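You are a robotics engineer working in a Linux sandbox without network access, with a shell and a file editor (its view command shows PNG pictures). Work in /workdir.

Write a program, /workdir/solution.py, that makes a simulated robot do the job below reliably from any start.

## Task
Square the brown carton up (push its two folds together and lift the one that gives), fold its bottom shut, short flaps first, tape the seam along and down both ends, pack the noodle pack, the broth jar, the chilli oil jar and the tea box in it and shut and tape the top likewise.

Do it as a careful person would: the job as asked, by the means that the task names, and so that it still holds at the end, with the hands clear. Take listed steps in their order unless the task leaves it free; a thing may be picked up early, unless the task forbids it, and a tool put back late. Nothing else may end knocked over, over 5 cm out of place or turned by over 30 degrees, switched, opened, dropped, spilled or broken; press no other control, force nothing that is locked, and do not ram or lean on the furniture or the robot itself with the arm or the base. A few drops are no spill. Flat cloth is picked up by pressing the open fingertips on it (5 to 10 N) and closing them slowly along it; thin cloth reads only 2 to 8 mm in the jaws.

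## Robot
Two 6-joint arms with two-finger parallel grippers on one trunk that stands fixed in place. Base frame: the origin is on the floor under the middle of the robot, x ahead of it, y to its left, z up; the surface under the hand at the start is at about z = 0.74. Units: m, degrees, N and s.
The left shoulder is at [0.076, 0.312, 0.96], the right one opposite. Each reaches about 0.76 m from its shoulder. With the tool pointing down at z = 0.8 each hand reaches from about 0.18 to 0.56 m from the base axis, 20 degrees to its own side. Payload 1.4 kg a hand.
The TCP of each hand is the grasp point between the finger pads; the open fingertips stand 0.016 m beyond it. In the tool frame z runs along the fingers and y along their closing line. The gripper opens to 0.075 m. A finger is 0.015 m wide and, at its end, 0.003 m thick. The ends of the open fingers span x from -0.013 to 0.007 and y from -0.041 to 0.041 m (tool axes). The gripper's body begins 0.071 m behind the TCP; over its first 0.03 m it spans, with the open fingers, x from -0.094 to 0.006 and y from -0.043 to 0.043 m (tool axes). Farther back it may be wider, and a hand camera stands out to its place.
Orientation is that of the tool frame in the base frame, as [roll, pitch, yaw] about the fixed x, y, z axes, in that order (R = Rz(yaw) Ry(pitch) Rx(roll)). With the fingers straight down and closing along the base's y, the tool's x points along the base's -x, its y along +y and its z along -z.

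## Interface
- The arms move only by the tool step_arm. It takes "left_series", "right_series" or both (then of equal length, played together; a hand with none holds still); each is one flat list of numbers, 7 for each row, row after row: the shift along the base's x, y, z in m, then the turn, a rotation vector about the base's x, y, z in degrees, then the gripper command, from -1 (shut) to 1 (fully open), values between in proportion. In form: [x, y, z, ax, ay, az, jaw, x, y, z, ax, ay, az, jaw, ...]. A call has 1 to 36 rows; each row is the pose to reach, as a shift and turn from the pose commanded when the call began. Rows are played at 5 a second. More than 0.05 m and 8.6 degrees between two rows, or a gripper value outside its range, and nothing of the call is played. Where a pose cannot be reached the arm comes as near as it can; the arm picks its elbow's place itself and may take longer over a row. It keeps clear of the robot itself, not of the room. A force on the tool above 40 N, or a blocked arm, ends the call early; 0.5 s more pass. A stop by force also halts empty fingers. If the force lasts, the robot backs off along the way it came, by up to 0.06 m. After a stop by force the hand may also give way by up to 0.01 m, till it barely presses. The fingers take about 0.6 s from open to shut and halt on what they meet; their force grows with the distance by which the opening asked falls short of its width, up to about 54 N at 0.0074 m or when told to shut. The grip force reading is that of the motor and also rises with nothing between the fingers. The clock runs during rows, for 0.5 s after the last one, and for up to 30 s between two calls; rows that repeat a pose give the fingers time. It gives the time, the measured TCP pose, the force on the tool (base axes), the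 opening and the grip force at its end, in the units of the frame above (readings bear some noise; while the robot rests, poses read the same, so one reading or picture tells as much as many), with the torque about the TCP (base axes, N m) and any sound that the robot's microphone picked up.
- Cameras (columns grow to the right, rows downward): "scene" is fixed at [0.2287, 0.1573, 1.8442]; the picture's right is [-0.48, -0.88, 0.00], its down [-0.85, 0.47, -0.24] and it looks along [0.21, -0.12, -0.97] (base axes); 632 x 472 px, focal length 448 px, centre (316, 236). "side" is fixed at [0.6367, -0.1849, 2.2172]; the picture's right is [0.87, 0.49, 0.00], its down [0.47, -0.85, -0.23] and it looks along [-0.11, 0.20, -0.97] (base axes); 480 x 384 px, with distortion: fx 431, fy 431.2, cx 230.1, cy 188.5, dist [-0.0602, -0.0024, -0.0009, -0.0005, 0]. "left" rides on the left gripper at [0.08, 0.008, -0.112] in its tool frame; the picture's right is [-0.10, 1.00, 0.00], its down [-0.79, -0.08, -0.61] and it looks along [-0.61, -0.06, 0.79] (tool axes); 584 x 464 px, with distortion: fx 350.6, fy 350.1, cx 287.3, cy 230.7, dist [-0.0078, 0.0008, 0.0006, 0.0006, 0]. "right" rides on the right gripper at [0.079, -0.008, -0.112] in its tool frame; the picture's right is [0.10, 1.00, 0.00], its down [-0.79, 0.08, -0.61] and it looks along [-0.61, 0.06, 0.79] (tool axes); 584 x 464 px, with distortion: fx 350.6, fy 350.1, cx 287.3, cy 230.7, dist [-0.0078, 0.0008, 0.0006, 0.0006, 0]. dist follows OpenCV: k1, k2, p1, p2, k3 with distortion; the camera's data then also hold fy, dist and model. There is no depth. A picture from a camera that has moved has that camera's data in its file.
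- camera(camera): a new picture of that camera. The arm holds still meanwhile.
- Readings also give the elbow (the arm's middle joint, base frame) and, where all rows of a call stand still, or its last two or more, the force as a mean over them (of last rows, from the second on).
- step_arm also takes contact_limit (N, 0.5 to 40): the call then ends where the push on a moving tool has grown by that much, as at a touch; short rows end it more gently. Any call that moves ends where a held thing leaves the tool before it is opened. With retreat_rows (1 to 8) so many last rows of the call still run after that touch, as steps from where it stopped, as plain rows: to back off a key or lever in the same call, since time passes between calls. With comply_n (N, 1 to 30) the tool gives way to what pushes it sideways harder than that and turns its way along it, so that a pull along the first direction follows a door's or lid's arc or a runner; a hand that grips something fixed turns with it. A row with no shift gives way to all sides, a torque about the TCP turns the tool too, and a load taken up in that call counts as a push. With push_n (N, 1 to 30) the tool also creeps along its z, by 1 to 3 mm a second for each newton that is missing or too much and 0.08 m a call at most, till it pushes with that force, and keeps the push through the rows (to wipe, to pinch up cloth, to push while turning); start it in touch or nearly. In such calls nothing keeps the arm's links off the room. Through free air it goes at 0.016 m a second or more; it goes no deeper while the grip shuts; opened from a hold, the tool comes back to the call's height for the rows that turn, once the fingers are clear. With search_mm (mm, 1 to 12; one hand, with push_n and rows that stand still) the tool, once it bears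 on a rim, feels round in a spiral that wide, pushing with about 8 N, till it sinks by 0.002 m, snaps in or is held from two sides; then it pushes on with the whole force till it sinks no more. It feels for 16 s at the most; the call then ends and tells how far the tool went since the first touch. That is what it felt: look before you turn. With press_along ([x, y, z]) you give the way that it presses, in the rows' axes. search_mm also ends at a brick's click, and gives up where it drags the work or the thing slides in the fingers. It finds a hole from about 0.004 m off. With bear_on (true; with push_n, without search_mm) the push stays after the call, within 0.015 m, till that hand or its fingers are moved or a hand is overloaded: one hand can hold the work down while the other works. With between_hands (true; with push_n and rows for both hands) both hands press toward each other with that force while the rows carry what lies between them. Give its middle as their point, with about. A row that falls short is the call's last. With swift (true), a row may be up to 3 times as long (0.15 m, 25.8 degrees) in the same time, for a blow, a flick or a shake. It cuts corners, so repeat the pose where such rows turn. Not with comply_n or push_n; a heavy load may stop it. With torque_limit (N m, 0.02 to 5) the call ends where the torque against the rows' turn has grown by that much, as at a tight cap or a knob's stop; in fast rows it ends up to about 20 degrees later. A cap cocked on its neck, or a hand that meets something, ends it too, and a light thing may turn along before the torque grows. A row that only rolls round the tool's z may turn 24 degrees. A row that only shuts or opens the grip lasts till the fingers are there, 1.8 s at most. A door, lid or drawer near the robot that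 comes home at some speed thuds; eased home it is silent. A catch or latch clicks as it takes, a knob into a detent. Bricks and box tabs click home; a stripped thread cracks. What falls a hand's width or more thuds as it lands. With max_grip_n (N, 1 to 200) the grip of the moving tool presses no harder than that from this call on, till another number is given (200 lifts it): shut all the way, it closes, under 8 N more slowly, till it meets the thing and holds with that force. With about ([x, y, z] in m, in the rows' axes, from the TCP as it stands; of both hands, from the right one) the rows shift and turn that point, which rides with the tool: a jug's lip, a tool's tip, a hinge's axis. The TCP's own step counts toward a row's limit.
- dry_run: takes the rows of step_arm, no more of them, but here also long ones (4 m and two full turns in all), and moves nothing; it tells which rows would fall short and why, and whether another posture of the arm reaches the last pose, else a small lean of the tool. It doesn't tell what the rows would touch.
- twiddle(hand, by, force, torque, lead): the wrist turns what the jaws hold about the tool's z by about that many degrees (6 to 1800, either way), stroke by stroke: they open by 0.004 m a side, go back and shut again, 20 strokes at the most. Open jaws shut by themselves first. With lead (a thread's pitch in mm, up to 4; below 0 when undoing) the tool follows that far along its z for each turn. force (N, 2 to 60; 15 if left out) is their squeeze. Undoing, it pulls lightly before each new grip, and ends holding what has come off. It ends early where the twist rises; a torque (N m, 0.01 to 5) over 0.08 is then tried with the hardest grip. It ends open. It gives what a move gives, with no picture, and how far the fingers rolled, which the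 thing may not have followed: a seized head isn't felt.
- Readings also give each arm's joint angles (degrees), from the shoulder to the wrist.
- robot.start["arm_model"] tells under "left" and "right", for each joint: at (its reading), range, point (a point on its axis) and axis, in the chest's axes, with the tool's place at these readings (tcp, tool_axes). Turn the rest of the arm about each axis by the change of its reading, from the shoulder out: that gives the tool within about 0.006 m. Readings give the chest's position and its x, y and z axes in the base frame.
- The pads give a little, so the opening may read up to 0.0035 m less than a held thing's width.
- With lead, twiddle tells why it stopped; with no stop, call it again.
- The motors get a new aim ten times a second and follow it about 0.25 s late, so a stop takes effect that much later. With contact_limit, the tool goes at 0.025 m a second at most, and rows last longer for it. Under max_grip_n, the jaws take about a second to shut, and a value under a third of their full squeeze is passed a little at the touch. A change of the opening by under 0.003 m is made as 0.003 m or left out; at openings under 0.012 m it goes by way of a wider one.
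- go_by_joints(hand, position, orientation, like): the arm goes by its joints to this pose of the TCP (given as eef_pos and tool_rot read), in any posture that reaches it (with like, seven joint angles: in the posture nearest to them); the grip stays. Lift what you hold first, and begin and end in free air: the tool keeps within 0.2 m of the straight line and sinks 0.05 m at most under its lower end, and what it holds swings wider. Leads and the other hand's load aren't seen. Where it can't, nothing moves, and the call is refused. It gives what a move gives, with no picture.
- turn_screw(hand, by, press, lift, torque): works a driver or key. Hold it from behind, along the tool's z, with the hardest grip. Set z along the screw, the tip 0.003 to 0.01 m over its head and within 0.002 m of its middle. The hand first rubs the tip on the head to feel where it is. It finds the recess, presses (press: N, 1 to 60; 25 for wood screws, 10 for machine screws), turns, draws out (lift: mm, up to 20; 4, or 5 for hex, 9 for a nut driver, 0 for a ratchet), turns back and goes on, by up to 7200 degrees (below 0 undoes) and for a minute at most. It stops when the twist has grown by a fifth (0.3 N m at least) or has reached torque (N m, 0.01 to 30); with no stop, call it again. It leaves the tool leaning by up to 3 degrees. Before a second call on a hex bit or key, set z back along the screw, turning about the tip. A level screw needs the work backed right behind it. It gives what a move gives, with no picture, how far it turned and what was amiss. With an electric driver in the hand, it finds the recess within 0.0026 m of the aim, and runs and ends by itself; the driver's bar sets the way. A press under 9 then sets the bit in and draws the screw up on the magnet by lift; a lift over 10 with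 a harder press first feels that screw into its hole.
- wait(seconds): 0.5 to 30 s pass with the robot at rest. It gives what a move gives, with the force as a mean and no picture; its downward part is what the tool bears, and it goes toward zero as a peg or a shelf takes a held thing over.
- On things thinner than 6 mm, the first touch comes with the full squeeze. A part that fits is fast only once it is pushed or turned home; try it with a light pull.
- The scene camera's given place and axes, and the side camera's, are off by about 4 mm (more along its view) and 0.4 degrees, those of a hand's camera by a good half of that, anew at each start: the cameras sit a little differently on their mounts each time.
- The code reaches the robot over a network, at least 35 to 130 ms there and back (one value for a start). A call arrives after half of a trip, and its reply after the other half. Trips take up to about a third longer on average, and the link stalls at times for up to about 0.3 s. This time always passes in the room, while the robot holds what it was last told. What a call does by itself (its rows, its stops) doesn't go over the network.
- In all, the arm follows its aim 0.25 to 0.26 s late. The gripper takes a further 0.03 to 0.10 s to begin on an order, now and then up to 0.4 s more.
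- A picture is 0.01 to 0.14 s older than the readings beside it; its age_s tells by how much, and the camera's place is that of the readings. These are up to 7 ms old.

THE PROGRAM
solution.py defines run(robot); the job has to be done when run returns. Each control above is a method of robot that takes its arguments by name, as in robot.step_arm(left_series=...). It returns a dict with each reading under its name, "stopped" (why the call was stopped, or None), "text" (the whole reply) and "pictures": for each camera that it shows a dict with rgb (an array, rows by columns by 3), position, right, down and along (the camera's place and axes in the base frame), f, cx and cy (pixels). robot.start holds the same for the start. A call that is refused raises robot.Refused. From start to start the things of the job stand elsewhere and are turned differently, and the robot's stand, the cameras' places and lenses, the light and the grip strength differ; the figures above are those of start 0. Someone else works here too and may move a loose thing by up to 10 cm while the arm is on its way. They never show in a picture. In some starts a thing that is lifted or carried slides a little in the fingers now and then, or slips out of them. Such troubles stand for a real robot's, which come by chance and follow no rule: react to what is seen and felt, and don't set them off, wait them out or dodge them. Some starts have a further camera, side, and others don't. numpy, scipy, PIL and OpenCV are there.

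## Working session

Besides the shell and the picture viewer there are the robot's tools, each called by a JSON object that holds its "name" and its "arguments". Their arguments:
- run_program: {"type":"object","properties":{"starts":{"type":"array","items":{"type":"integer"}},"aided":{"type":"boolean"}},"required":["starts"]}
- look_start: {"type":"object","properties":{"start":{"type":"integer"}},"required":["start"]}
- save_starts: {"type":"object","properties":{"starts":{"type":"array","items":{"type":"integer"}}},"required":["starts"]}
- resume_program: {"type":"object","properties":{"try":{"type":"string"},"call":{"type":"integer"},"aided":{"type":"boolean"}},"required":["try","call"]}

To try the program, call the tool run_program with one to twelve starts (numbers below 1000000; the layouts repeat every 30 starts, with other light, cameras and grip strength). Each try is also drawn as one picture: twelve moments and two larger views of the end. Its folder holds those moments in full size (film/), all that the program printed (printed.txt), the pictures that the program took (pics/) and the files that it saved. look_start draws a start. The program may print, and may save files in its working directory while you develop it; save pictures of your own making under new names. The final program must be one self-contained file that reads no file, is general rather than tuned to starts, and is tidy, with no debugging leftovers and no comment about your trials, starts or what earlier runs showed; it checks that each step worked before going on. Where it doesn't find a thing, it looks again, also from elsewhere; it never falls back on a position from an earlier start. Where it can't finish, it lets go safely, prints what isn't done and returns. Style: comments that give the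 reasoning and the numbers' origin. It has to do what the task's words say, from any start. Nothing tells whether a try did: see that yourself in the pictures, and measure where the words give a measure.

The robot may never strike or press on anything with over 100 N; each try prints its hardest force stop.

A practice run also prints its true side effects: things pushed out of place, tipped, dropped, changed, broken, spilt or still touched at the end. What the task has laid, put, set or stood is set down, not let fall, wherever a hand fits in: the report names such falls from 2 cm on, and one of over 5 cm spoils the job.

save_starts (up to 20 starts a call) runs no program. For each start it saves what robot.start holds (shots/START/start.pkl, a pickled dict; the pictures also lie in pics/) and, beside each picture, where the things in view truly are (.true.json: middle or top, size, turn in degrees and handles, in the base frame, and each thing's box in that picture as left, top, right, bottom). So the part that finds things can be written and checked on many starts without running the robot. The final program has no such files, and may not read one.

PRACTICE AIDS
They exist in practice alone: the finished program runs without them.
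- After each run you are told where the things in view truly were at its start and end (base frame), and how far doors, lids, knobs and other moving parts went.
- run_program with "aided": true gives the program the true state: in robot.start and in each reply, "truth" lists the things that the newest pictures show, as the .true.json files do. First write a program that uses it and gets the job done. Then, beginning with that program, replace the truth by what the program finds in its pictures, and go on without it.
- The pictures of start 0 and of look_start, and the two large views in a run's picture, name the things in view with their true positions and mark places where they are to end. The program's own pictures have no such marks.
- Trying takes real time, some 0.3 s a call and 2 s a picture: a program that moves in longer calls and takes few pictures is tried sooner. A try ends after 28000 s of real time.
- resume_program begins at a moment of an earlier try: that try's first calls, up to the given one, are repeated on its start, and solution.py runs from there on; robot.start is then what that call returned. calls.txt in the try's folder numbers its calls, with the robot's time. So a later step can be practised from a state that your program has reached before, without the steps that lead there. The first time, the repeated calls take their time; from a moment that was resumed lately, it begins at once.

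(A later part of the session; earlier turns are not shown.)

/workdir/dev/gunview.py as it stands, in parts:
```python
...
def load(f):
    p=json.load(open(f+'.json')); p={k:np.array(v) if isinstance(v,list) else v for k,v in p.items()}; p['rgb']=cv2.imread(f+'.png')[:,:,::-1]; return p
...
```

```bash
cd /workdir; ls; ls src dev runs | head -120
```

```text
__pycache__
build.sh
dev
mk
pics
runs
shots
solution.py
src
start0
dev:
fitload.py
g.py
gunview.py
idf.py
idk.py
img
kin.py
lay.py
m.py
mont.py
reach_roll.py
reach_tape.py
reach_tape2.py
reach_tape3.py
stub.py
sum.py
sum.txt
ws.py
z.py

runs:
003_start0
004_start0
005_start0
006_start0
007_start0
008_start0
009_start0
010_start0
011_start0
012_start0
013_start0
014_start0
015_start0
016_start0
017_start0
018_start0
019_start0
020_start0
021_start0
022_start0
023_start0
024_start0

src:
a_geom.py
b_motion.py
dev.py
e1.py
e2.py
e3.py
e4.py
e5.py
kin.py
lib0.py
r1.py
r2.py
r3.py
r4.py
r5.py
r6.py
t1.py
t2.py
x1.py
x2.py
x3.py
x4.py
```

```bash
cd /workdir; cat src/a_geom.py src/b_motion.py
```

```text
import numpy as np
import cv2
from scipy.spatial.transform import Rotation
from scipy.optimize import least_squares

# ---------------------------------------------------------------- geometry

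X, Y, Z = np.eye(3)
SIDE = {'left': 1.0, 'right': -1.0}


def vec(*a):
    return np.array(a, float)


def norm(v):
    return float(np.linalg.norm(v))


def unit(v):
    return np.asarray(v, float) / norm(v)


def turn(v):
    """Rotation matrix of a rotation vector in degrees."""
    return cv2.Rodrigues(np.radians(np.asarray(v, float)))[0]


def turn_of(R):
    """Rotation vector, in degrees, of a rotation matrix."""
    return Rotation.from_matrix(R).as_rotvec(degrees=True)


def Rx(a):
    c, s = np.cos(np.radians(a)), np.sin(np.radians(a))
    return np.array([[1, 0, 0], [0, c, -s], [0, s, c]])


def Ry(a):
    c, s = np.cos(np.radians(a)), np.sin(np.radians(a))
    return np.array([[c, 0, s], [0, 1, 0], [-s, 0, c]])


def Rz(a):
    c, s = np.cos(np.radians(a)), np.sin(np.radians(a))
    return np.array([[c, -s, 0], [s, c, 0], [0, 0, 1]])


def sind(a):
    return np.sin(np.radians(a))


def cosd(a):
    return np.cos(np.radians(a))


def heading(v):
    return float(np.degrees(np.arctan2(v[1], v[0])))


def wrap(a, period=360):
    return (a + period / 2) % period - period / 2


def tool(fingers, camera):
    """Tool axes with the fingers along one vector and the camera's side toward another."""
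    z = unit(fingers)
    x = unit(np.asarray(camera, float) - np.dot(camera, z) * z)
    return np.column_stack([x, np.cross(z, x), z])


DOWN = tool(-Z, -X)

# ---------------------------------------------------------------- the arm

# Link lengths and ranges as robot.start['arm_model'] gives them, without its fixed third joint.
RANGE = vec([-148, 173], [-88, 118], [2, 175], [-88, 88], [2, 178], [-118, 118])
UPPER, FORE, FORE_RISE, WRIST = 0.264, 0.245, 0.06, 0.074
HAND = vec(0.044, 0, 0.1663)        # the TCP from the wrist's centre, tool axes
TIP = vec(0, 0, 0.016)              # the fingertips from the TCP
TCP = vec(0, 0, 0)
# The joints act as springs (N m/rad: reported force over the lag behind the command) and
# stick by dry friction (degrees of lag with which a joint comes to rest in free air).
SPRING = vec(80, 80, 80, 10, 10, 10)
STICK = vec(0.3, 1.0, 0.75, 0.65, 0.7, 0.55)


def mount(side):
    return vec(0.06, 0.3 * SIDE[side], 0.96)


def links(side, q):
    """A point on each joint's axis, the axes, and the TCP's place and axes."""
    s = SIDE[side]
    R = Rz(-s * q[0])
    across = R[:, 1]
    shoulder = mount(side) + 0.02 * R[:, 0]
    R = R @ Ry(q[1])
    elbow = shoulder + UPPER * R[:, 2]
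    R = R @ Ry(q[2] - 90)
    wrist = elbow + R @ (FORE, 0, FORE_RISE)
    R = R @ Ry(q[3])
    centre, yaw_axis = wrist + WRIST * R[:, 0], s * R[:, 2]
    R = R @ Rz(s * (q[4] - 90)) @ Rx(-s * q[5]) @ Ry(90)
    points = np.array([mount(side), shoulder, elbow, wrist, centre, centre])
    axes = np.array([-s * Z, across, across, across, yaw_axis, -s * R[:, 2]])
    return points, axes, centre + R @ HAND, R


def fk(side, q):
    return links(side, q)[2:]


def ik(side, p, R):
    """Joint angles for a TCP pose (elbow up), or None beyond the arm's length."""
    s = SIDE[side]
    centre = p - R @ HAND - mount(side)
    swing = heading(centre)
    M = Rz(-swing) @ R @ Ry(-90)
    pitch = np.degrees(np.arctan2(-M[2, 0], M[0, 0]))
    yaw = np.degrees(np.arcsin(np.clip(M[1, 0], -1, 1)))
    roll = np.degrees(np.arctan2(-M[1, 2], M[1, 1]))
    r = np.hypot(centre[0], centre[1]) - 0.02 - WRIST * cosd(pitch)
    z = centre[2] + WRIST * sind(pitch)
    fore = np.hypot(FORE, FORE_RISE)
    c = (r * r + z * z - UPPER ** 2 - fore ** 2) / (2 * UPPER * fore)
    if abs(c) > 1:
        return None
    bend = np.arccos(c)
    q2 = np.degrees(np.arctan2(r, z) - np.arctan2(fore * np.sin(bend), UPPER + fore * c))
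    q3 = np.degrees(bend + np.arctan2(FORE_RISE, FORE))
    return vec(-s * swing, q2, q3, wrap(pitch - q2 - q3 + 90), 90 + s * yaw, -s * roll)


def slack(side, p, R):
    """Degrees that a TCP pose keeps from the joints' ends and from the stretched elbow."""
    q = ik(side, p, R)
    if q is None:
        return -90.0
    return float(min((q - RANGE[:, 0]).min(), (RANGE[:, 1] - q).min(), q[2] - 22))


def jacobian(side, q, point):
    """How a point of the tool moves with each joint (m/rad)."""
    points, axes, p, R = links(side, q)
    return np.cross(axes, p + R @ point - points).T


# ---------------------------------------------------------------- moving


class Stuck(Exception):
    """A step cannot be done."""


class Hand:
    """One arm: where it is meant to be, and what is commanded to get it there.

    The command leads the wanted joint angles by the friction's lag and by the bend that the
    wanted push needs, so a path is given as places and forces of a point of the tool.
    """

    def __init__(self, rig, side):
        self.rig, self.side = rig, side
        self.jaw = min(1.0, self.width / 0.0375 - 1)
        self.point = TIP
        self.load = (0.0, TCP)      # the weight held, and where in the tool's axes it hangs
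        self.adopt()

    def adopt(self):
        """Take the measured pose as the commanded one, as the robot does after a stop."""
        self.cmd = self.tcp
        self.q = ik(self.side, *self.cmd)
        self.lead, self.sag, self.push = np.zeros(6), np.zeros(6), np.zeros(3)

    def droop(self, q):
        """Degrees by which the load bends the joints."""
        return np.degrees(self.load[0] * jacobian(self.side, q, self.load[1])[2] / SPRING)

    @property
    def tcp(self):
        r = self.rig.reading
        R = Rotation.from_euler('xyz', r[self.side + '_tool_rot'], degrees=True).as_matrix()
        return np.array(r[self.side + '_eef_pos'], float), R

    @property
    def at(self):
        """Measured place of the working point."""
        p, R = self.tcp
        return p + R @ self.point

    @property
    def aim(self):
        """Wanted place of the working point."""
        p, R = fk(self.side, self.q)
        return p + R @ self.point

    @property
    def R(self):
        return fk(self.side, self.q)[1]

    @property
    def width(self):
        return self.rig.reading[self.side + '_width']

    @property
    def force(self):
        """What the working point pushes with, from the joints' bend."""
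        q = ik(self.side, *self.tcp)
        torque = SPRING * np.radians(ik(self.side, *self.cmd) - q - self.lead - self.droop(q))
        return np.linalg.lstsq(jacobian(self.side, q, self.point).T, torque, rcond=None)[0]

    def joints(self, p, R):
        tcp = p - R @ self.point
        if slack(self.side, tcp, R) < -1:
            raise Stuck(f'the {self.side} arm does not reach {np.round(p, 3)}')
        return ik(self.side, tcp, R)

    def path(self, *stops):
        """A function of time giving (joints, push, jaw) along the stops, and its duration."""
        legs, p, R, push, jaw = [], self.aim, self.R, self.push, self.jaw
        for s in stops:
            p1 = p if s.p is None else np.asarray(s.p, float)
            R1 = R if s.R is None else s.R
            push1 = push if s.push is None else np.asarray(s.push, float)
            jaw = jaw if s.jaw is None else s.jaw
            rv = turn_of(R1 @ R.T)
            swing = (self.joints(p, R), self.joints(p1, R1)) if s.by_joints else None
            time = s.time or max(0.2, norm(p1 - p) / s.speed, norm(rv) / s.spin,
                                 norm(push1 - push) / 15)
            legs.append((time, p, p1, R, rv, push, push1, jaw, swing))
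            p, R, push = p1, R1, push1

        def sample(t):
            for leg in legs:
                if t <= leg[0] + 1e-6 or leg is legs[-1]:
                    break
                t -= leg[0]
            time, p0, p1, R0, rv, f0, f1, jaw, swing = leg
            k = min(1.0, t / time)
            if swing:
                q = swing[0] + k * (swing[1] - swing[0])
            else:
                q = self.joints(p0 + k * (p1 - p0), turn(k * rv) @ R0)
            return q, f0 + k * (f1 - f0), jaw
        return sample, sum(leg[0] for leg in legs)

    def command(self, q, push, lead, sag):
        bend = np.degrees(jacobian(self.side, q, self.point).T @ push / SPRING)
        q = np.clip(q + bend + lead + sag, RANGE[:, 0] + 0.7, RANGE[:, 1] - 0.7)
        return fk(self.side, q)

    def rows(self, samples):
        """States (joints, push, jaw, lead, sag, commanded pose) for the samples of a path."""
        out, last, lead = [], self.q, self.lead
        missing = self.sag - self.droop(self.q)         # a new load is taken up over a few rows
        for q, push, jaw in samples:
            lead = np.clip(lead + 4 * (q - last), -np.maximum(STICK, -lead), np.maximum(STICK, lead))
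            missing = missing * max(0.0, 1 - 3 / (abs(missing).sum() + 1e-9))
            sag = self.droop(q) + missing
            out.append((q, push, jaw, lead, sag, self.command(q, push, lead, sag)))
            last = q
        return out

    def go(self, *stops, **how):
        return self.rig.go({self: stops}, **how)


class To:
    """A stop on a path; what is left out stays as it was."""

    def __init__(self, p=None, R=None, push=None, jaw=None, speed=0.15, spin=35, time=None,
                 by_joints=False):
        self.p, self.R, self.push, self.jaw = p, R, push, jaw
        self.speed, self.spin, self.time, self.by_joints = speed, spin, time, by_joints


def opening(width):
    """The jaw command for an opening in m."""
    return float(np.clip(width / 0.0375 - 1, -1, 1))


class Rig:
    """The robot with its two hands."""

    def __init__(self, robot):
        self.robot, self.reading = robot, robot.start
        self.left, self.right = Hand(self, 'left'), Hand(self, 'right')

    def go(self, paths, rest=0.2, **options):
        """Play the hands' paths together; False if the robot stopped them."""
        plans = {h: h.path(*stops) for h, stops in paths.items()}
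        duration = max(t for _, t in plans.values())
        count = int(np.ceil(duration * 5 - 1e-6))
        for _ in range(8):
            times = duration * np.arange(1, count + 1) / count
            rows = {h: h.rows([f(t) for t in times]) for h, (f, _) in plans.items()}
            excess = max(self.longest_step(h, r) for h, r in rows.items())
            if excess <= 1:
                break
            count = int(np.ceil(count * min(excess * 1.05, 2)))
        else:
            raise Stuck('a path is too abrupt for the arm')
        still = int(round(rest * 5))
        return self.play({h: r + r[-1:] * still for h, r in rows.items()}, **options)

    @staticmethod
    def longest_step(hand, rows):
        """The longest step between rows, as a share of what the robot takes (0.05 m, 8.6 degrees)."""
        poses = [hand.cmd] + [r[-1] for r in rows]
        return max(max(norm(b[0] - a[0]) / 0.048, norm(turn_of(b[1] @ a[1].T)) / 8.2)
                   for a, b in zip(poses, poses[1:]))

    def play(self, rows, **options):
        total = len(next(iter(rows.values())))
        first = 0
        while first < total:
            # A call's turns count from its start, so it must not turn by half a circle or more.
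            last = min(first + 36, total)
            while any(norm(turn_of(r[i][-1][1] @ h.cmd[1].T)) > 150
                      for h, r in rows.items() for i in range(first, last)):
                last -= 1
            series = {}
            for h, r in rows.items():
                p0, R0 = h.cmd
                series[h.side + '_series'] = [
                    float(x) for _, _, jaw, _, _, (p, R) in r[first:last]
                    for x in (*(p - p0), *turn_of(R @ R0.T), jaw)]
                h.q, h.push, h.jaw, h.lead, h.sag, h.cmd = r[last - 1]
            self.reading = self.robot.step_arm(**series, **options)
            if self.reading['stopped']:
                for h in rows:
                    h.adopt()
                return False
            first = last
        return True

    def settle(self, *hands, within=0.002, tries=3):
        """In free air: nudge each joint that friction left short until the point is in place."""
        for _ in range(tries):
            rows = {}
            for h in hands:
                if norm(h.at - h.aim) > within:
                    miss = h.q - ik(h.side, *h.tcp)
                    same_way = miss * h.lead > 0
                    lead = np.where(same_way, h.lead + miss, np.sign(miss) * STICK * 0.9)
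                    lead = np.clip(np.where(abs(miss) > 0.12, lead, h.lead), -3, 3)
                    rows[h] = [(h.q, h.push, h.jaw, lead, h.sag, h.command(h.q, h.push, lead, h.sag))] * 2
            if not rows or not self.play(rows):
                return

    def picture(self, camera):
        return self.robot.camera(camera=camera)['pictures'][camera]
```

```bash
cd /workdir; cat src/dev.py; cat mk; cat dev/stub.py; cat dev/g.py
```

```text
# ---- development only
import pickle, sys, os
np.set_printoptions(precision=4, suppress=True, linewidth=200)
class Spy:
    """Logs every call; counts calls so that checkpoints can be resumed."""
    def __init__(s, robot, n0=0):
        s._r = robot; s.start = robot.start; s.Refused = robot.Refused; s.n = n0; s.log = []; s.truth = robot.start.get('truth', []); s.clock = 0
    def __getattr__(s, name):
        f = getattr(s._r, name)
        def call(**k):
            r = f(**k); s.n += 1; s.truth = r.get('truth', []); s.clock = r.get('clock', s.clock)
            if r['stopped']: print(f'  ({s.n}) STOP', r['stopped'][:150])
            for line in r['text'].split('\n'):
                if any(w in line for w in ('sound', 'heard', 'microphone')): print(f'  ({s.n})', line[:150])
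            e = {a: b for a, b in r.items() if a not in ('pictures',)}
            if name == 'camera':
                p = r['pictures'][k['camera']]
                cv2.imwrite(f"c{s.n:04d}_{k['camera']}.jpg", p['rgb'][:, :, ::-1], [1, 97])
                e['cam'] = {a: b for a, b in p.items() if a != 'rgb'}
            s.log.append((s.n, name, k, e))
            return r
        return call
    def dump(s):
        pickle.dump(s.log, open('log.pkl', 'wb'))
def hand_state(rig):
    return {h.side: {k: v for k, v in h.__dict__.items() if k != 'rig'} for h in (rig.left, rig.right)}
def checkpoint(rig, name, extra=None):
    pickle.dump((rig.robot.n, hand_state(rig), extra, {k: v for k, v in rig.reading.items() if k not in ('pictures', 'truth', 'text')}), open(f'ck_{name}.pkl', 'wb'))
    print(f'== checkpoint {name} call {rig.robot.n} t={rig.robot.clock:.0f}')
def begin(robot):
    ck = pickle.loads(bytes.fromhex(RESUME)) if 'RESUME' in globals() else None
    spy = Spy(robot, ck[0] if ck else 0)
    if ck and len(ck) > 3: spy.start = {**ck[3], **spy.start}
    rig = Rig(spy)
    if ck:
        for h in (rig.left, rig.right): h.__dict__.update(ck[1][h.side])
    return rig, (ck[2] if ck else None)
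def truth(rig, cam='scene'):
    if cam: rig.picture(cam)
    return {t['name'].replace('brown carton ', ''): t for t in rig.robot.truth}
def angles(t):
    return ' '.join(f"{''.join(w[0] for w in k.split())}={v['now']:.0f}" for k, v in sorted(t.items()) if 'now' in v) + ' | ' + \
        ' '.join(f"{k[:6]}:{v.get('centre', v.get('top'))},{v.get('yaw')},{v.get('tilt')}" for k, v in t.items() if k in ('inside', 'brown carton'))
def show(rig, tag, *hands):
    o = f'({rig.robot.n}) {tag}'
    for h in hands or (rig.left, rig.right):
        o += f" |{h.side[0]} {np.round(h.at, 3)} e{np.round((h.at - h.aim) * 1000).astype(int)} F{np.round(h.force, 1)}"
        if h.width > 0.001 and h.jaw < opening(h.width) - 0.03: o += f' w{h.width}'
    print(o)
def run(robot):
    rig, extra = begin(robot)
    try: main(rig, extra)
    except Exception as e:
        import traceback; print(''.join(traceback.format_exception(e)[-4:])[-700:])
    finally: rig.robot.dump(); slacks()
def wall(rig):
    t=truth(rig,None)
    for k,v in t.items():
        if 'wall' in k: return round(180-v['now'],1) if 'back' in k else v['now']
def frame(rig):
    i=truth(rig,None)['inside']; u=Rz(i['yaw'])@X; v=np.cross(Z,u); return np.array(i['top'])*[1,1,0]+0.039*v,u,v
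def lookat(side,eye,target,near=None):
    """tool pose (TCP) whose camera is at eye and sees target in the upper middle; best slack"""
    cam=vec(.08,.008*SIDE[side],-.112); ax=unit(vec(-.61*.6,0,.79)); best=None
    a=unit(target-eye); F0=tool(ax,X)
    for r in range(0,360,10):
        F=tool(a,turn(r*a)@np.cross(a,vec(.01,1,.02))); Rt=F@F0.T; p=eye-Rt@cam; s=slack(side,p,Rt)
        if best is None or s>best[0]: best=(s,p,Rt)
    return best
KNOWN={}
def T_(rig,cam=None):
    KNOWN.update(truth(rig,cam)); return KNOWN
def st(rig,tag='',cam=None):
    t=truth(rig,cam); KNOWN.update(t)
    o=' '.join(f"{''.join(w[0] for w in k.split())}={v['now']:.0f}" for k,v in sorted(t.items()) if 'now' in v and (abs(v['now'])>2.5) and k not in('back wall',))
    w=[v for k,v in t.items() if k in('left wall','right wall')]
    ax=np.array(w[0]['axis']) if w else None
    P={k[0]:np.array(v['pivot']) for k,v in t.items() if k.endswith('bottom flap') or k.endswith('top flap') and False}
    print(f"   {tag} {o} | up {ax} "+' '.join(f'{k}{np.round(p,3)}' for k,p in sorted(P.items())))
def boxpose(rig,end='bottom'):
    """centre of the hinge rectangle at the given end (z = long flaps' hinge), and direction right wall -> left wall"""
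    t=truth(rig,None); P={k.split()[0]:np.array(v['pivot']) for k,v in t.items() if k.endswith(end+' flap')}
    A={k.split()[0]:np.array(v['axis']) for k,v in t.items() if k.endswith(end+' flap')}
    if 'left' in P and 'right' in P: C=(P['left']+P['right'])/2+.004*Z; a=unit((P['left']-P['right'])*[1,1,0])
    else:
        C=(P['front']+P['back'])/2; a=unit(A['front']*[1,1,0]); a=a*np.sign(a[1])
    return C,a

SLACK=[]
_j=Hand.joints
def _joints(self,p,R):
    SLACK.append((round(slack(self.side,p-R@self.point,R)),self.side[0],self.rig.robot.n)); return _j(self,p,R)
Hand.joints=_joints
def slacks(lim=12):
    o={}
    for s,h,n in SLACK:
        if s<lim: o[(n,h)]=min(s,o.get((n,h),99))
    print('slack',' '.join(f'{n}{h}:{s}' for (n,h),s in o.items()))
#!/usr/bin/env python3
# mk experiment.py [run_prefix checkpoint]  -> solution.py (library + dev helpers + experiment)
import sys,glob,pickle
parts=sorted(glob.glob('/workdir/src/[a-z]_*.py'))+['/workdir/src/dev.py']+['/workdir/src/'+f for f in sys.argv[1].split(',')]
s=''.join(open(f).read() for f in parts)
if len(sys.argv)>2:
    d=glob.glob(f'/workdir/runs/{sys.argv[2]}*')[0]; b=open(f'{d}/ck_{sys.argv[3]}.pkl','rb').read()
    s+=f'\nRESUME="{b.hex()}"\n# FROM {d} {pickle.loads(b)[0]}\n'; print('resume',d.split('/')[-1],pickle.loads(b)[0])
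compile(s,'solution.py','exec'); open('/workdir/solution.py','w').write(s)
# kinematic stand-in for the robot: checks rows and reach offline
import sys,pickle,runpy,copy,numpy as np
from scipy.spatial.transform import Rotation as Rot
class Robot:
    class Refused(Exception): pass
    def __init__(s,st):
        s.start=pickle.load(open(f'/workdir/shots/{st}/start.pkl','rb')); s.d=copy.deepcopy(s.start)
        import re,glob
        m=re.search(r'# FROM (\S+) (\d+)',open('/workdir/solution.py').read())
        if m:
            T={}
            for n,name,k,e in pickle.load(open(m[1]+'/log.pkl','rb')):
                if n<=int(m[2]):
                    s.d.update({a:b for a,b in e.items() if a not in('cam','truth')}); T.update({t['name']:t for t in e.get('truth',[])})
            s.d['truth']=list(T.values()); s.d['stopped']=None; s.d['text']=''
        else:
            import json
            s.d['truth']=list({t['name']:t for f in glob.glob(f'/workdir/shots/{st}/pics/*.true.json') for t in json.load(open(f))['things']}.values())
        s.start=copy.deepcopy(s.d)
    def step_arm(s,left_series=None,right_series=None,**k):
        for h,a in(('left',left_series),('right',right_series)):
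            if a is None: continue
            a=np.array(a).reshape(-1,7); assert len(a)<=36
            z=np.vstack([np.zeros(7),a])
            assert np.linalg.norm(np.diff(z[:,:3],axis=0),axis=1).max()<=0.05,'step'
            r=Rot.from_rotvec(z[:,3:6],degrees=True)
            assert np.degrees((r[1:]*r[:-1].inv()).magnitude()).max()<=8.6,'turn'
            s.d[h+'_eef_pos']=list(np.array(s.d[h+'_eef_pos'])+a[-1,:3])
            s.d[h+'_tool_rot']=list((r[-1]*Rot.from_euler('xyz',s.d[h+'_tool_rot'],degrees=True)).as_euler('xyz',degrees=True))
            s.d[h+'_width']=(a[-1,6]+1)*0.0375
        return dict(s.d)
    def camera(s,camera): return dict(s.d)
    def wait(s,seconds): return dict(s.d)
if __name__=='__main__':
    import os; os.makedirs('/tmp/stub',exist_ok=True); os.chdir('/tmp/stub')
    runpy.run_path('/workdir/solution.py')['run'](Robot(int(sys.argv[1]) if len(sys.argv)>1 else 0))
exec(open('/workdir/src/a_geom.py').read())
np.set_printoptions(precision=3,suppress=True,linewidth=200)
def lean(out,lam,cam=None,extra=0*Z):
    return tool(-Z-np.tan(np.radians(lam))*out-extra,out if cam is None else cam)
def Q(side,tip,R):
    q=ik(side,tip-R@TIP,R); return (round(slack(side,tip-R@TIP,R)),None if q is None else q.round())
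```

```bash
cd /workdir; for f in r6 r5 r2 r4 x2 x4 t1; do echo "#### $f"; cat src/$f.py; done
```

```text
#### r6
def lean(out,lam,cam=None,extra=0*Z):
    return tool(-Z-np.tan(np.radians(lam))*out-extra,out if cam is None else cam)
def main(rig, extra):
    L,R=rig.left,rig.right; H=(L,R); T_(rig,'scene'); C,a=boxpose(rig); sg=lambda h:SIDE[h.side]
    n=np.cross(a,Z); R.point=TCP; C1=vec(.40,.02,C[2])
    grab=lambda c,b:(c-np.cross(b,Z)*.072+.05*Z,turn(-b*18)@lean(-b,0))
    p,Rp=grab(C,a); R.go(To(p+.05*Z,Rp,jaw=opening(.05)),To(p,speed=.06),To(jaw=-1,time=1.2),max_grip_n=20)
    st_=[(C+(C1-C)*k,Rz(k*(145-heading(a)))@a) for k in (.33,.66,1)]; b=st_[-1][1]
    R.go(*[To(*grab(c,b),spin=20) for c,b in st_]); rig.settle(R); show(rig,'moved',R); st(rig)
    R.go(To(jaw=opening(.04),time=.8),To(R.aim+.045*Z,speed=.06)); R.point=TIP
    st(rig,'','scene'); C,d=boxpose(rig)
    if norm(C-C1)>.04: C,d=C1,b
    n=np.cross(d,Z); print(C,heading(d))
    arc=lambda h,th,r=.054:C+sg(h)*n*(.072-r*sind(th)+.005*cosd(th))+Z*(r*cosd(th)+.005*sind(th))
    nrm=lambda h,th:-sg(h)*n*cosd(th)-Z*sind(th)
    ori=lambda h,th:lean(n,35-th/9,None,.6*d) if h is L else lean(-n,40-th/9)
    rig.go({h:[To(C+sg(h)*n*.13+.07*Z,ori(h,0),jaw=opening(.04)),To(arc(h,0)+sg(h)*n*.04),To(arc(h,0)+sg(h)*n*.012)] for h in H}); rig.settle(*H)
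    checkpoint(rig,'long0',(C,d,n))
    F=2
    for th in (15,30,45,60,75,90,90):
        rig.go({h:[To(arc(h,th),ori(h,th),push=F*nrm(h,th),speed=.04)] for h in H},rest=.2); show(rig,f'th{th}'); st(rig)
        F=np.clip(np.mean([h.force@nrm(h,th) for h in H])+1,1,14)
    rig.picture('scene')
    rig.go({h:[To(arc(h,th),push=f*nrm(h,th),speed=.05) for th,f in ((70,2),(50,0),(25,0))]+[To(arc(h,25)+.03*Z+sg(h)*n*.07)] for h in H},rest=1); st(rig,'rel','scene')
    checkpoint(rig,'long',(C,d,n))
#### r5
def folder(h,yaw=0,lam=25):
    s=SIDE[h.side]; return Rz(yaw)@tool(-cosd(lam)*Z-s*sind(lam)*Y,s*Y)
def main(rig, extra):
    L,R=rig.left,rig.right; H=(L,R); C,a,yaw=extra; T_(rig,'scene')
    arc=lambda h,th,r=.054:C+SIDE[h.side]*a*(.112-r*sind(th)+.005*cosd(th))+Z*(r*cosd(th)+.005*sind(th))
    nrm=lambda h,th:-SIDE[h.side]*a*cosd(th)-Z*sind(th)
    rig.go({h:[To(arc(h,0)+SIDE[h.side]*a*.01,folder(h,yaw,35))] for h in H})
    F=2; last=0
    for th in (15,30,45,60,75,90,105,120,135,135):
        rig.go({h:[To(arc(h,th),folder(h,yaw,35-th/9),push=F*nrm(h,th),speed=.04)] for h in H},rest=.2); show(rig,f'th{th}'); st(rig)
        F=np.clip(np.mean([h.force@nrm(h,th) for h in H])+.5,1,10)
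    rig.picture('left'); rig.picture('scene')
    rig.go({h:[To(arc(h,th),push=f*nrm(h,th),speed=.05) for th,f in ((112,2),(90,0),(60,0))]+[To(arc(h,60)+.08*Z+SIDE[h.side]*a*.1)] for h in H},rest=1); st(rig,'rel','scene')
    checkpoint(rig,'short',(C,a,yaw))
#### r2
def pinch(pitch,eta=35):
    f=Ry(-pitch)@-Z
    return tool(cosd(eta)*f+sind(eta)*Y,-Y)
def main(rig, extra):
    L,R=rig.left,rig.right
    t=T_(rig,'scene'); hg=np.array(t['back bottom flap']['pivot'])
    p=hg+vec(-.05,-.02,.015); R.point=TCP
    L.go(To(vec(.3,.35,.95),Ry(-20)@DOWN,by_joints=True,jaw=-1))
    Rp=pinch(65)
    R.go(To(vec(.33,-.25,.97),Ry(-20)@DOWN,by_joints=True,jaw=1),To(p-.06*Rp[:,2],Rp,by_joints=True)); rig.settle(R); R.go(To(p,speed=.05)); rig.settle(R); show(rig,'at',R)
    R.go(To(jaw=-1),rest=1.2,max_grip_n=20); show(rig,'pinched',R); st(rig,'','scene')
    for pitch,x,z in ((45,.39,.96),(20,.41,.985),(0,.43,.975),(-3,.43,.95)):
        R.go(To(vec(x,-.07,z),pinch(pitch),speed=.08)); show(rig,f'p{pitch}',R); st(rig)
    R.go(To(vec(.43,-.07,.945),pinch(-3),push=-2*Z,speed=.03),rest=.6); show(rig,'down',R); st(rig,'','scene')
    checkpoint(rig,'stood')
#### r4
def folder(h,yaw=0,lam=25):
    s=SIDE[h.side]; return Rz(yaw)@tool(-cosd(lam)*Z-s*sind(lam)*Y,s*Y)
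def main(rig, extra):
    L,R=rig.left,rig.right; H=(L,R)
    T_(rig,'scene'); L.point=TIP
    L.go(To(vec(.315,.2,.95),folder(L),by_joints=True),To(vec(.315,.19,.885)),To(vec(.315,.088,.885),speed=.05),To(vec(.315,.16,.885),speed=.05)); st(rig,'sq')
    R.go(To(push=0*Z),To(jaw=opening(.04),time=.8),To(R.aim-.06*R.R[:,2],speed=.06)); st(rig,'free','scene'); R.point=TIP
    t=KNOWN; pl,pr=np.array(t['left bottom flap']['pivot']),np.array(t['right bottom flap']['pivot']); C=(pl+pr)/2; a=unit((pl-pr)*[1,1,0]); yaw=heading(a)-90; print(C,yaw)
    arc=lambda h,th,r=.047:C+SIDE[h.side]*a*(.112-r*sind(th)+.005*cosd(th))+Z*(r*cosd(th)+.005*sind(th))
    nrm=lambda h,th:-SIDE[h.side]*a*cosd(th)-Z*sind(th)
    rig.go({h:[To(arc(h,0)+SIDE[h.side]*a*.04+.04*Z,folder(h,yaw),jaw=opening(.04)),To(arc(h,0)+SIDE[h.side]*a*.015)] for h in H}); rig.settle(*H)
    checkpoint(rig,'ready',(C,a,yaw))
    for th in (0,30,60,90,112,135):
        rig.go({h:[To(arc(h,th),push=1.5*nrm(h,th),speed=.04)] for h in H},rest=.4); show(rig,f'th{th}'); st(rig)
    rig.picture('left'); rig.picture('scene')
    rig.go({h:[To(arc(h,th),push=0*Z,speed=.05) for th in (112,90,60)]+[To(arc(h,60)+.08*Z+SIDE[h.side]*a*.1)] for h in H},rest=1); st(rig,'rel','scene')
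    checkpoint(rig,'short',(C,a,yaw))
#### x2
def wall(rig):
    t=truth(rig,None)
    for k,v in t.items():
        if 'wall' in k: return round(180-v['now'],1) if 'back' in k else v['now']
def frame(rig):
    i=truth(rig,None)['inside']; u=Rz(i['yaw'])@X; v=np.cross(Z,u); return np.array(i['top'])*[1,1,0]+0.039*v,u,v
def main(rig, extra):
    L,R=rig.left,rig.right
    truth(rig)
    for name,tilt,cam,dl,dr,lift in (('side50',50,0,0,.004,.012),('side50',50,0,0,.007,.012),('side50',50,0,0,0,.012),('side28',28,0,0,.003,.012),('flat0',0,1,0,0,.012),('flat20',20,1,0,.002,.012)):
        rig.go({h:[To(h.at,push=0*Z),To(h.at+s*.015*Y),To((h.at+s*.015*Y)*[1,1,0]+.79*Z)] for h,s in ((L,1),(R,-1))})
        c,u,v=frame(rig); f1=c-0.11*u; f2=c+0.25*u
        RL=tool(sind(tilt)*u+0.1*v-cosd(tilt)*Z,u if cam else -v); RR=tool(-sind(tilt)*u+0.1*v-cosd(tilt)*Z,-u if cam else -v)
        rig.go({L:[To(f1-.025*u+.77*Z,RL)],R:[To(f2+.025*u+.77*Z,RR)]}); rig.settle(L,R)
        rig.go({L:[To(f1-.025*u+.738*Z,push=-2*Z,speed=.04)],R:[To(f2+.025*u+.738*Z,push=-2*Z,speed=.04)]})
        zl,zr=L.at[2]+dl,R.at[2]+dr
        rig.go({L:[To(f1-.02*u+zl*Z,push=0*Z)],R:[To(f2+.02*u+zr*Z,push=0*Z)]}); rig.settle(L,R,within=.001)
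        rig.go({L:[To(f1+zl*Z,push=4*u-Z,speed=.03)],R:[To(f2+zr*Z,push=-4*u,speed=.03)]},rest=.6)
        o=[np.round([L.at[2]-zl+dl,R.at[2]-zr+dr],4)]
        pl,pr=L.at,R.at
        if cam==0 and dr==.004: rig.picture('left'); rig.picture('right'); truth(rig)
        for F in (12,22,31):
            rig.go({L:[To(pl,push=F*u-Z,speed=.03)],R:[To(pr+lift*Z,push=-F*u,speed=.03)]},rest=2); o.append(wall(rig))
            if o[-1]>5: break
        show(rig,f'{name} {o}')
        if o[-1]>5: break
    checkpoint(rig,'give',(c,u,v,zl,zr))
#### x4
def main(rig, extra):
    L,R=rig.left,rig.right
    c,u,v,zl,zr=extra
    truth(rig)
    arc=lambda a,r=.135:c+(0.11+r*cosd(a))*u+(zr+r*sind(a))*Z
    def back(a0):
        R.go(*[To(arc(a),push=0*Z,speed=.06) for a in np.arange(a0-10,35,-10)],rest=1); print('  back ->',wall(rig))
    def forth(a1):
        R.go(*[To(arc(a),push=-1*u,speed=.06) for a in np.arange(45,a1+1,10)],rest=.4); show(rig,f'forth {a1} {wall(rig)}',R)
    back(95); forth(95); rig.robot.wait(seconds=30); back(95)
    forth(115); back(115)
    forth(125); back(125)
    forth(135); back(135)
    print(angles(truth(rig)))
    checkpoint(rig,'rel',(c,u,v,zl,zr))
#### t1
ROLLER=vec(.141,-.05,0); GRIP=vec(-.05,-.0174,.004)
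def gun_axes(d,phi):
    gx=-Z*cosd(phi)-d*sind(phi); gz=np.cross(Z,d); return np.column_stack([gx,np.cross(gz,gx),gz])
def bends(rig,h,tag):
    q=ik(h.side,*h.tcp); print(tag,np.round(q,1),np.round(SPRING*np.radians(ik(h.side,*h.cmd)-q-h.lead),2))
    BEND.append((q,SPRING*np.radians(ik(h.side,*h.cmd)-q-h.lead)))
BEND=[]
def gun(rig):
    g=truth(rig,None)['red tape gun']; return np.array(g['centre']),g['yaw'],g['tilt']
def main(rig, extra):
    L,R=rig.left,rig.right
    truth(rig); c,yaw,_=gun(rig); G=Rz(yaw)
    T=tool(vec(sind(10),0,-cosd(10)),-X); R.point=TCP
    p=c+G@GRIP
    R.go(To(p+.08*Z,G@T,jaw=1)); rig.settle(R); R.go(To(p,speed=.08)); rig.settle(R); R.go(To(jaw=-1),rest=1); show(rig,'grip',R)
    R.go(To(p+.1*Z,speed=.08),rest=.6); bends(rig,R,'up'); print(gun(rig))
    G2=Rz(-95); p2=vec(.40,-.40,p[2])
    R.go(To(p2+.1*Z,G2@T),rest=.6); bends(rig,R,'turned'); print(gun(rig))
    R.go(To(p2,speed=.05),rest=.6); show(rig,'down',R); R.go(To(jaw=1),rest=.8); R.go(To(p2+.1*Z))
    truth(rig); c,yaw,tl=gun(rig); print(c,yaw,tl); G=Rz(yaw)
    T=tool(vec(sind(15),0,-cosd(15)),X); p=c+G@GRIP
    R.go(To(p+.1*Z,G@T,by_joints=True,spin=60)); rig.settle(R); rig.picture('right'); R.go(To(p,speed=.08)); rig.settle(R); R.go(To(jaw=-1),rest=1); show(rig,'grip2',R)
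    R.go(To(p+.15*Z,speed=.08),rest=.6); bends(rig,R,'up'); print(gun(rig))
    R.point=T.T@(ROLLER-GRIP); d=Rz(135)@X
    for phi,z in ((90,.93),(45,.85),(0,.85),(-30,.85),(45,.82)):
        R.go(To(vec(.53,-.1,z),gun_axes(d,phi)@T,by_joints=phi==90),rest=.6); bends(rig,R,f'phi{phi}'); show(rig,'',R); print(gun(rig))
    truth(rig)
    pickle.dump(BEND,open('bend.pkl','wb'))
    checkpoint(rig,'gun',T)
```

```bash
cd /workdir; ls runs/024_start0 runs/024_start0/film | head -40; cat runs/024_start0/printed.txt | tail -30; python3 -c "
import json
d=json.load(open('shots/0/pics/000_scene.true.json'))
for t in d['things']: print({k:v for k,v in t.items()})
" | cut -c1-420
```

```text
runs/024_start0:
c0112_scene.jpg
c0118_scene.jpg
calls.txt
film
film.png
log.pkl
pics
printed.txt
solution.py

runs/024_start0/film:
00_209s.png
01_220s.png
02_220s.png
03_228s.png
04_228s.png
05_228s.png
06_228s.png
07_241s.png
08_241s.png
09_241s.png
10_241s.png
11_241s.png
(116) moved |r [ 0.358 -0.04   0.952] e[ 0 -1  0] F[ 0.1  0.5 -0.2] w0.0029
    bbf=-3 lbf=81 lw=87 rbf=81 rw=87 | up [-0.11 -0.21  0.97] b[0.44  0.078 0.94 ] f[ 0.35  -0.029  0.906] l[0.306 0.092 0.924] r[ 0.485 -0.042  0.914]
    bbf=-3 lbf=81 lw=87 rbf=80 rw=87 | up [0. 0. 1.] b[0.438 0.084 0.902] f[ 0.346 -0.026  0.902] l[0.303 0.097 0.898] r[ 0.481 -0.039  0.898]
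[0.392 0.029 0.902] 142.61854648756895
  File "solution.py", line 244, in sample
    q = self.joints(p0 + k * (p1 - p0), turn(k * rv) @ R0)
  File "solution.py", line 447, in _joints
    SLACK.append((round(slack(self.side,p-R@self.point,R)),self.side[0],self.rig.robot.n)); return _j(self,p,R)
                                                                                                   ~~^^^^^^^^^^
  File "solution.py", line 216, in joints
    raise Stuck(f'the {self.side} arm does not reach {np.round(p, 3)}')
<run_path>.Stuck: the left arm does not reach [0.468 0.128 0.966]

slack 118l:-2
{'name': 'brown carton', 'centre': [0.494, 0.032, 0.742], 'size': [0.22, 0.091, 0.004], 'yaw': -79.0, 'tilt': 0, 'foot_top_z': [0.74, 0.743]}
{'name': 'noodle pack', 'centre': [0.526, 0.315, 0.761], 'size': [0.115, 0.05, 0.042], 'yaw': 98.0, 'tilt': 0, 'foot_top_z': [0.74, 0.782], 'box': [173, 246, 227, 292]}
{'name': 'brown carton inside', 'top': [0.455, 0.024, 0.813], 'size': [0.208, 0.128], 'yaw': -79.0}
{'name': 'broth jar', 'centre': [0.611, -0.252, 0.773], 'size': [0.052, 0.052, 0.066], 'yaw': -84.0, 'tilt': 0, 'foot_top_z': [0.74, 0.806], 'box': [372, 122, 395, 150]}
{'name': 'chilli oil jar', 'centre': [0.682, -0.185, 0.769], 'size': [0.044, 0.044, 0.058], 'yaw': -12.0, 'tilt': 0, 'foot_top_z': [0.74, 0.798], 'box': [338, 114, 356, 139]}
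{'name': 'tea box', 'centre': [0.739, 0.296, 0.77], 'size': [0.048, 0.048, 0.06], 'yaw': -172.0, 'tilt': 0, 'foot_top_z': [0.74, 0.8], 'box': [154, 175, 187, 208]}
{'name': 'red tape gun', 'centre': [0.588, -0.437, 0.769], 'size': [0.307, 0.125, 0.058], 'yaw': -8.0, 'tilt': 0, 'foot_top_z': [0.74, 0.798], 'handles': [[0.493, -0.442, 0.769]], 'box': [416, 53, 483, 164]}
{'name': 'brown carton right bottom flap', 'centre': [0.453, -0.16, 0.744], 'handles': [[0.422, -0.143, 0.743]], 'moves': 'turns', 'axis': [-0.19, 0.98, -0.03], 'pivot': [0.488, -0.153, 0.744], 'now': -0.0, 'shut_open': [90.0, 0.0]}
{'name': 'brown carton back bottom flap', 'centre': [0.441, -0.121, 0.751], 'handles': [[0.421, -0.161, 0.751]], 'moves': 'turns', 'axis': [0.19, -0.98, 0.0], 'pivot': [0.476, -0.114, 0.751], 'now': 0.0, 'shut_open': [90.0, 0.0], 'box': [331, 181, 412, 253]}
```

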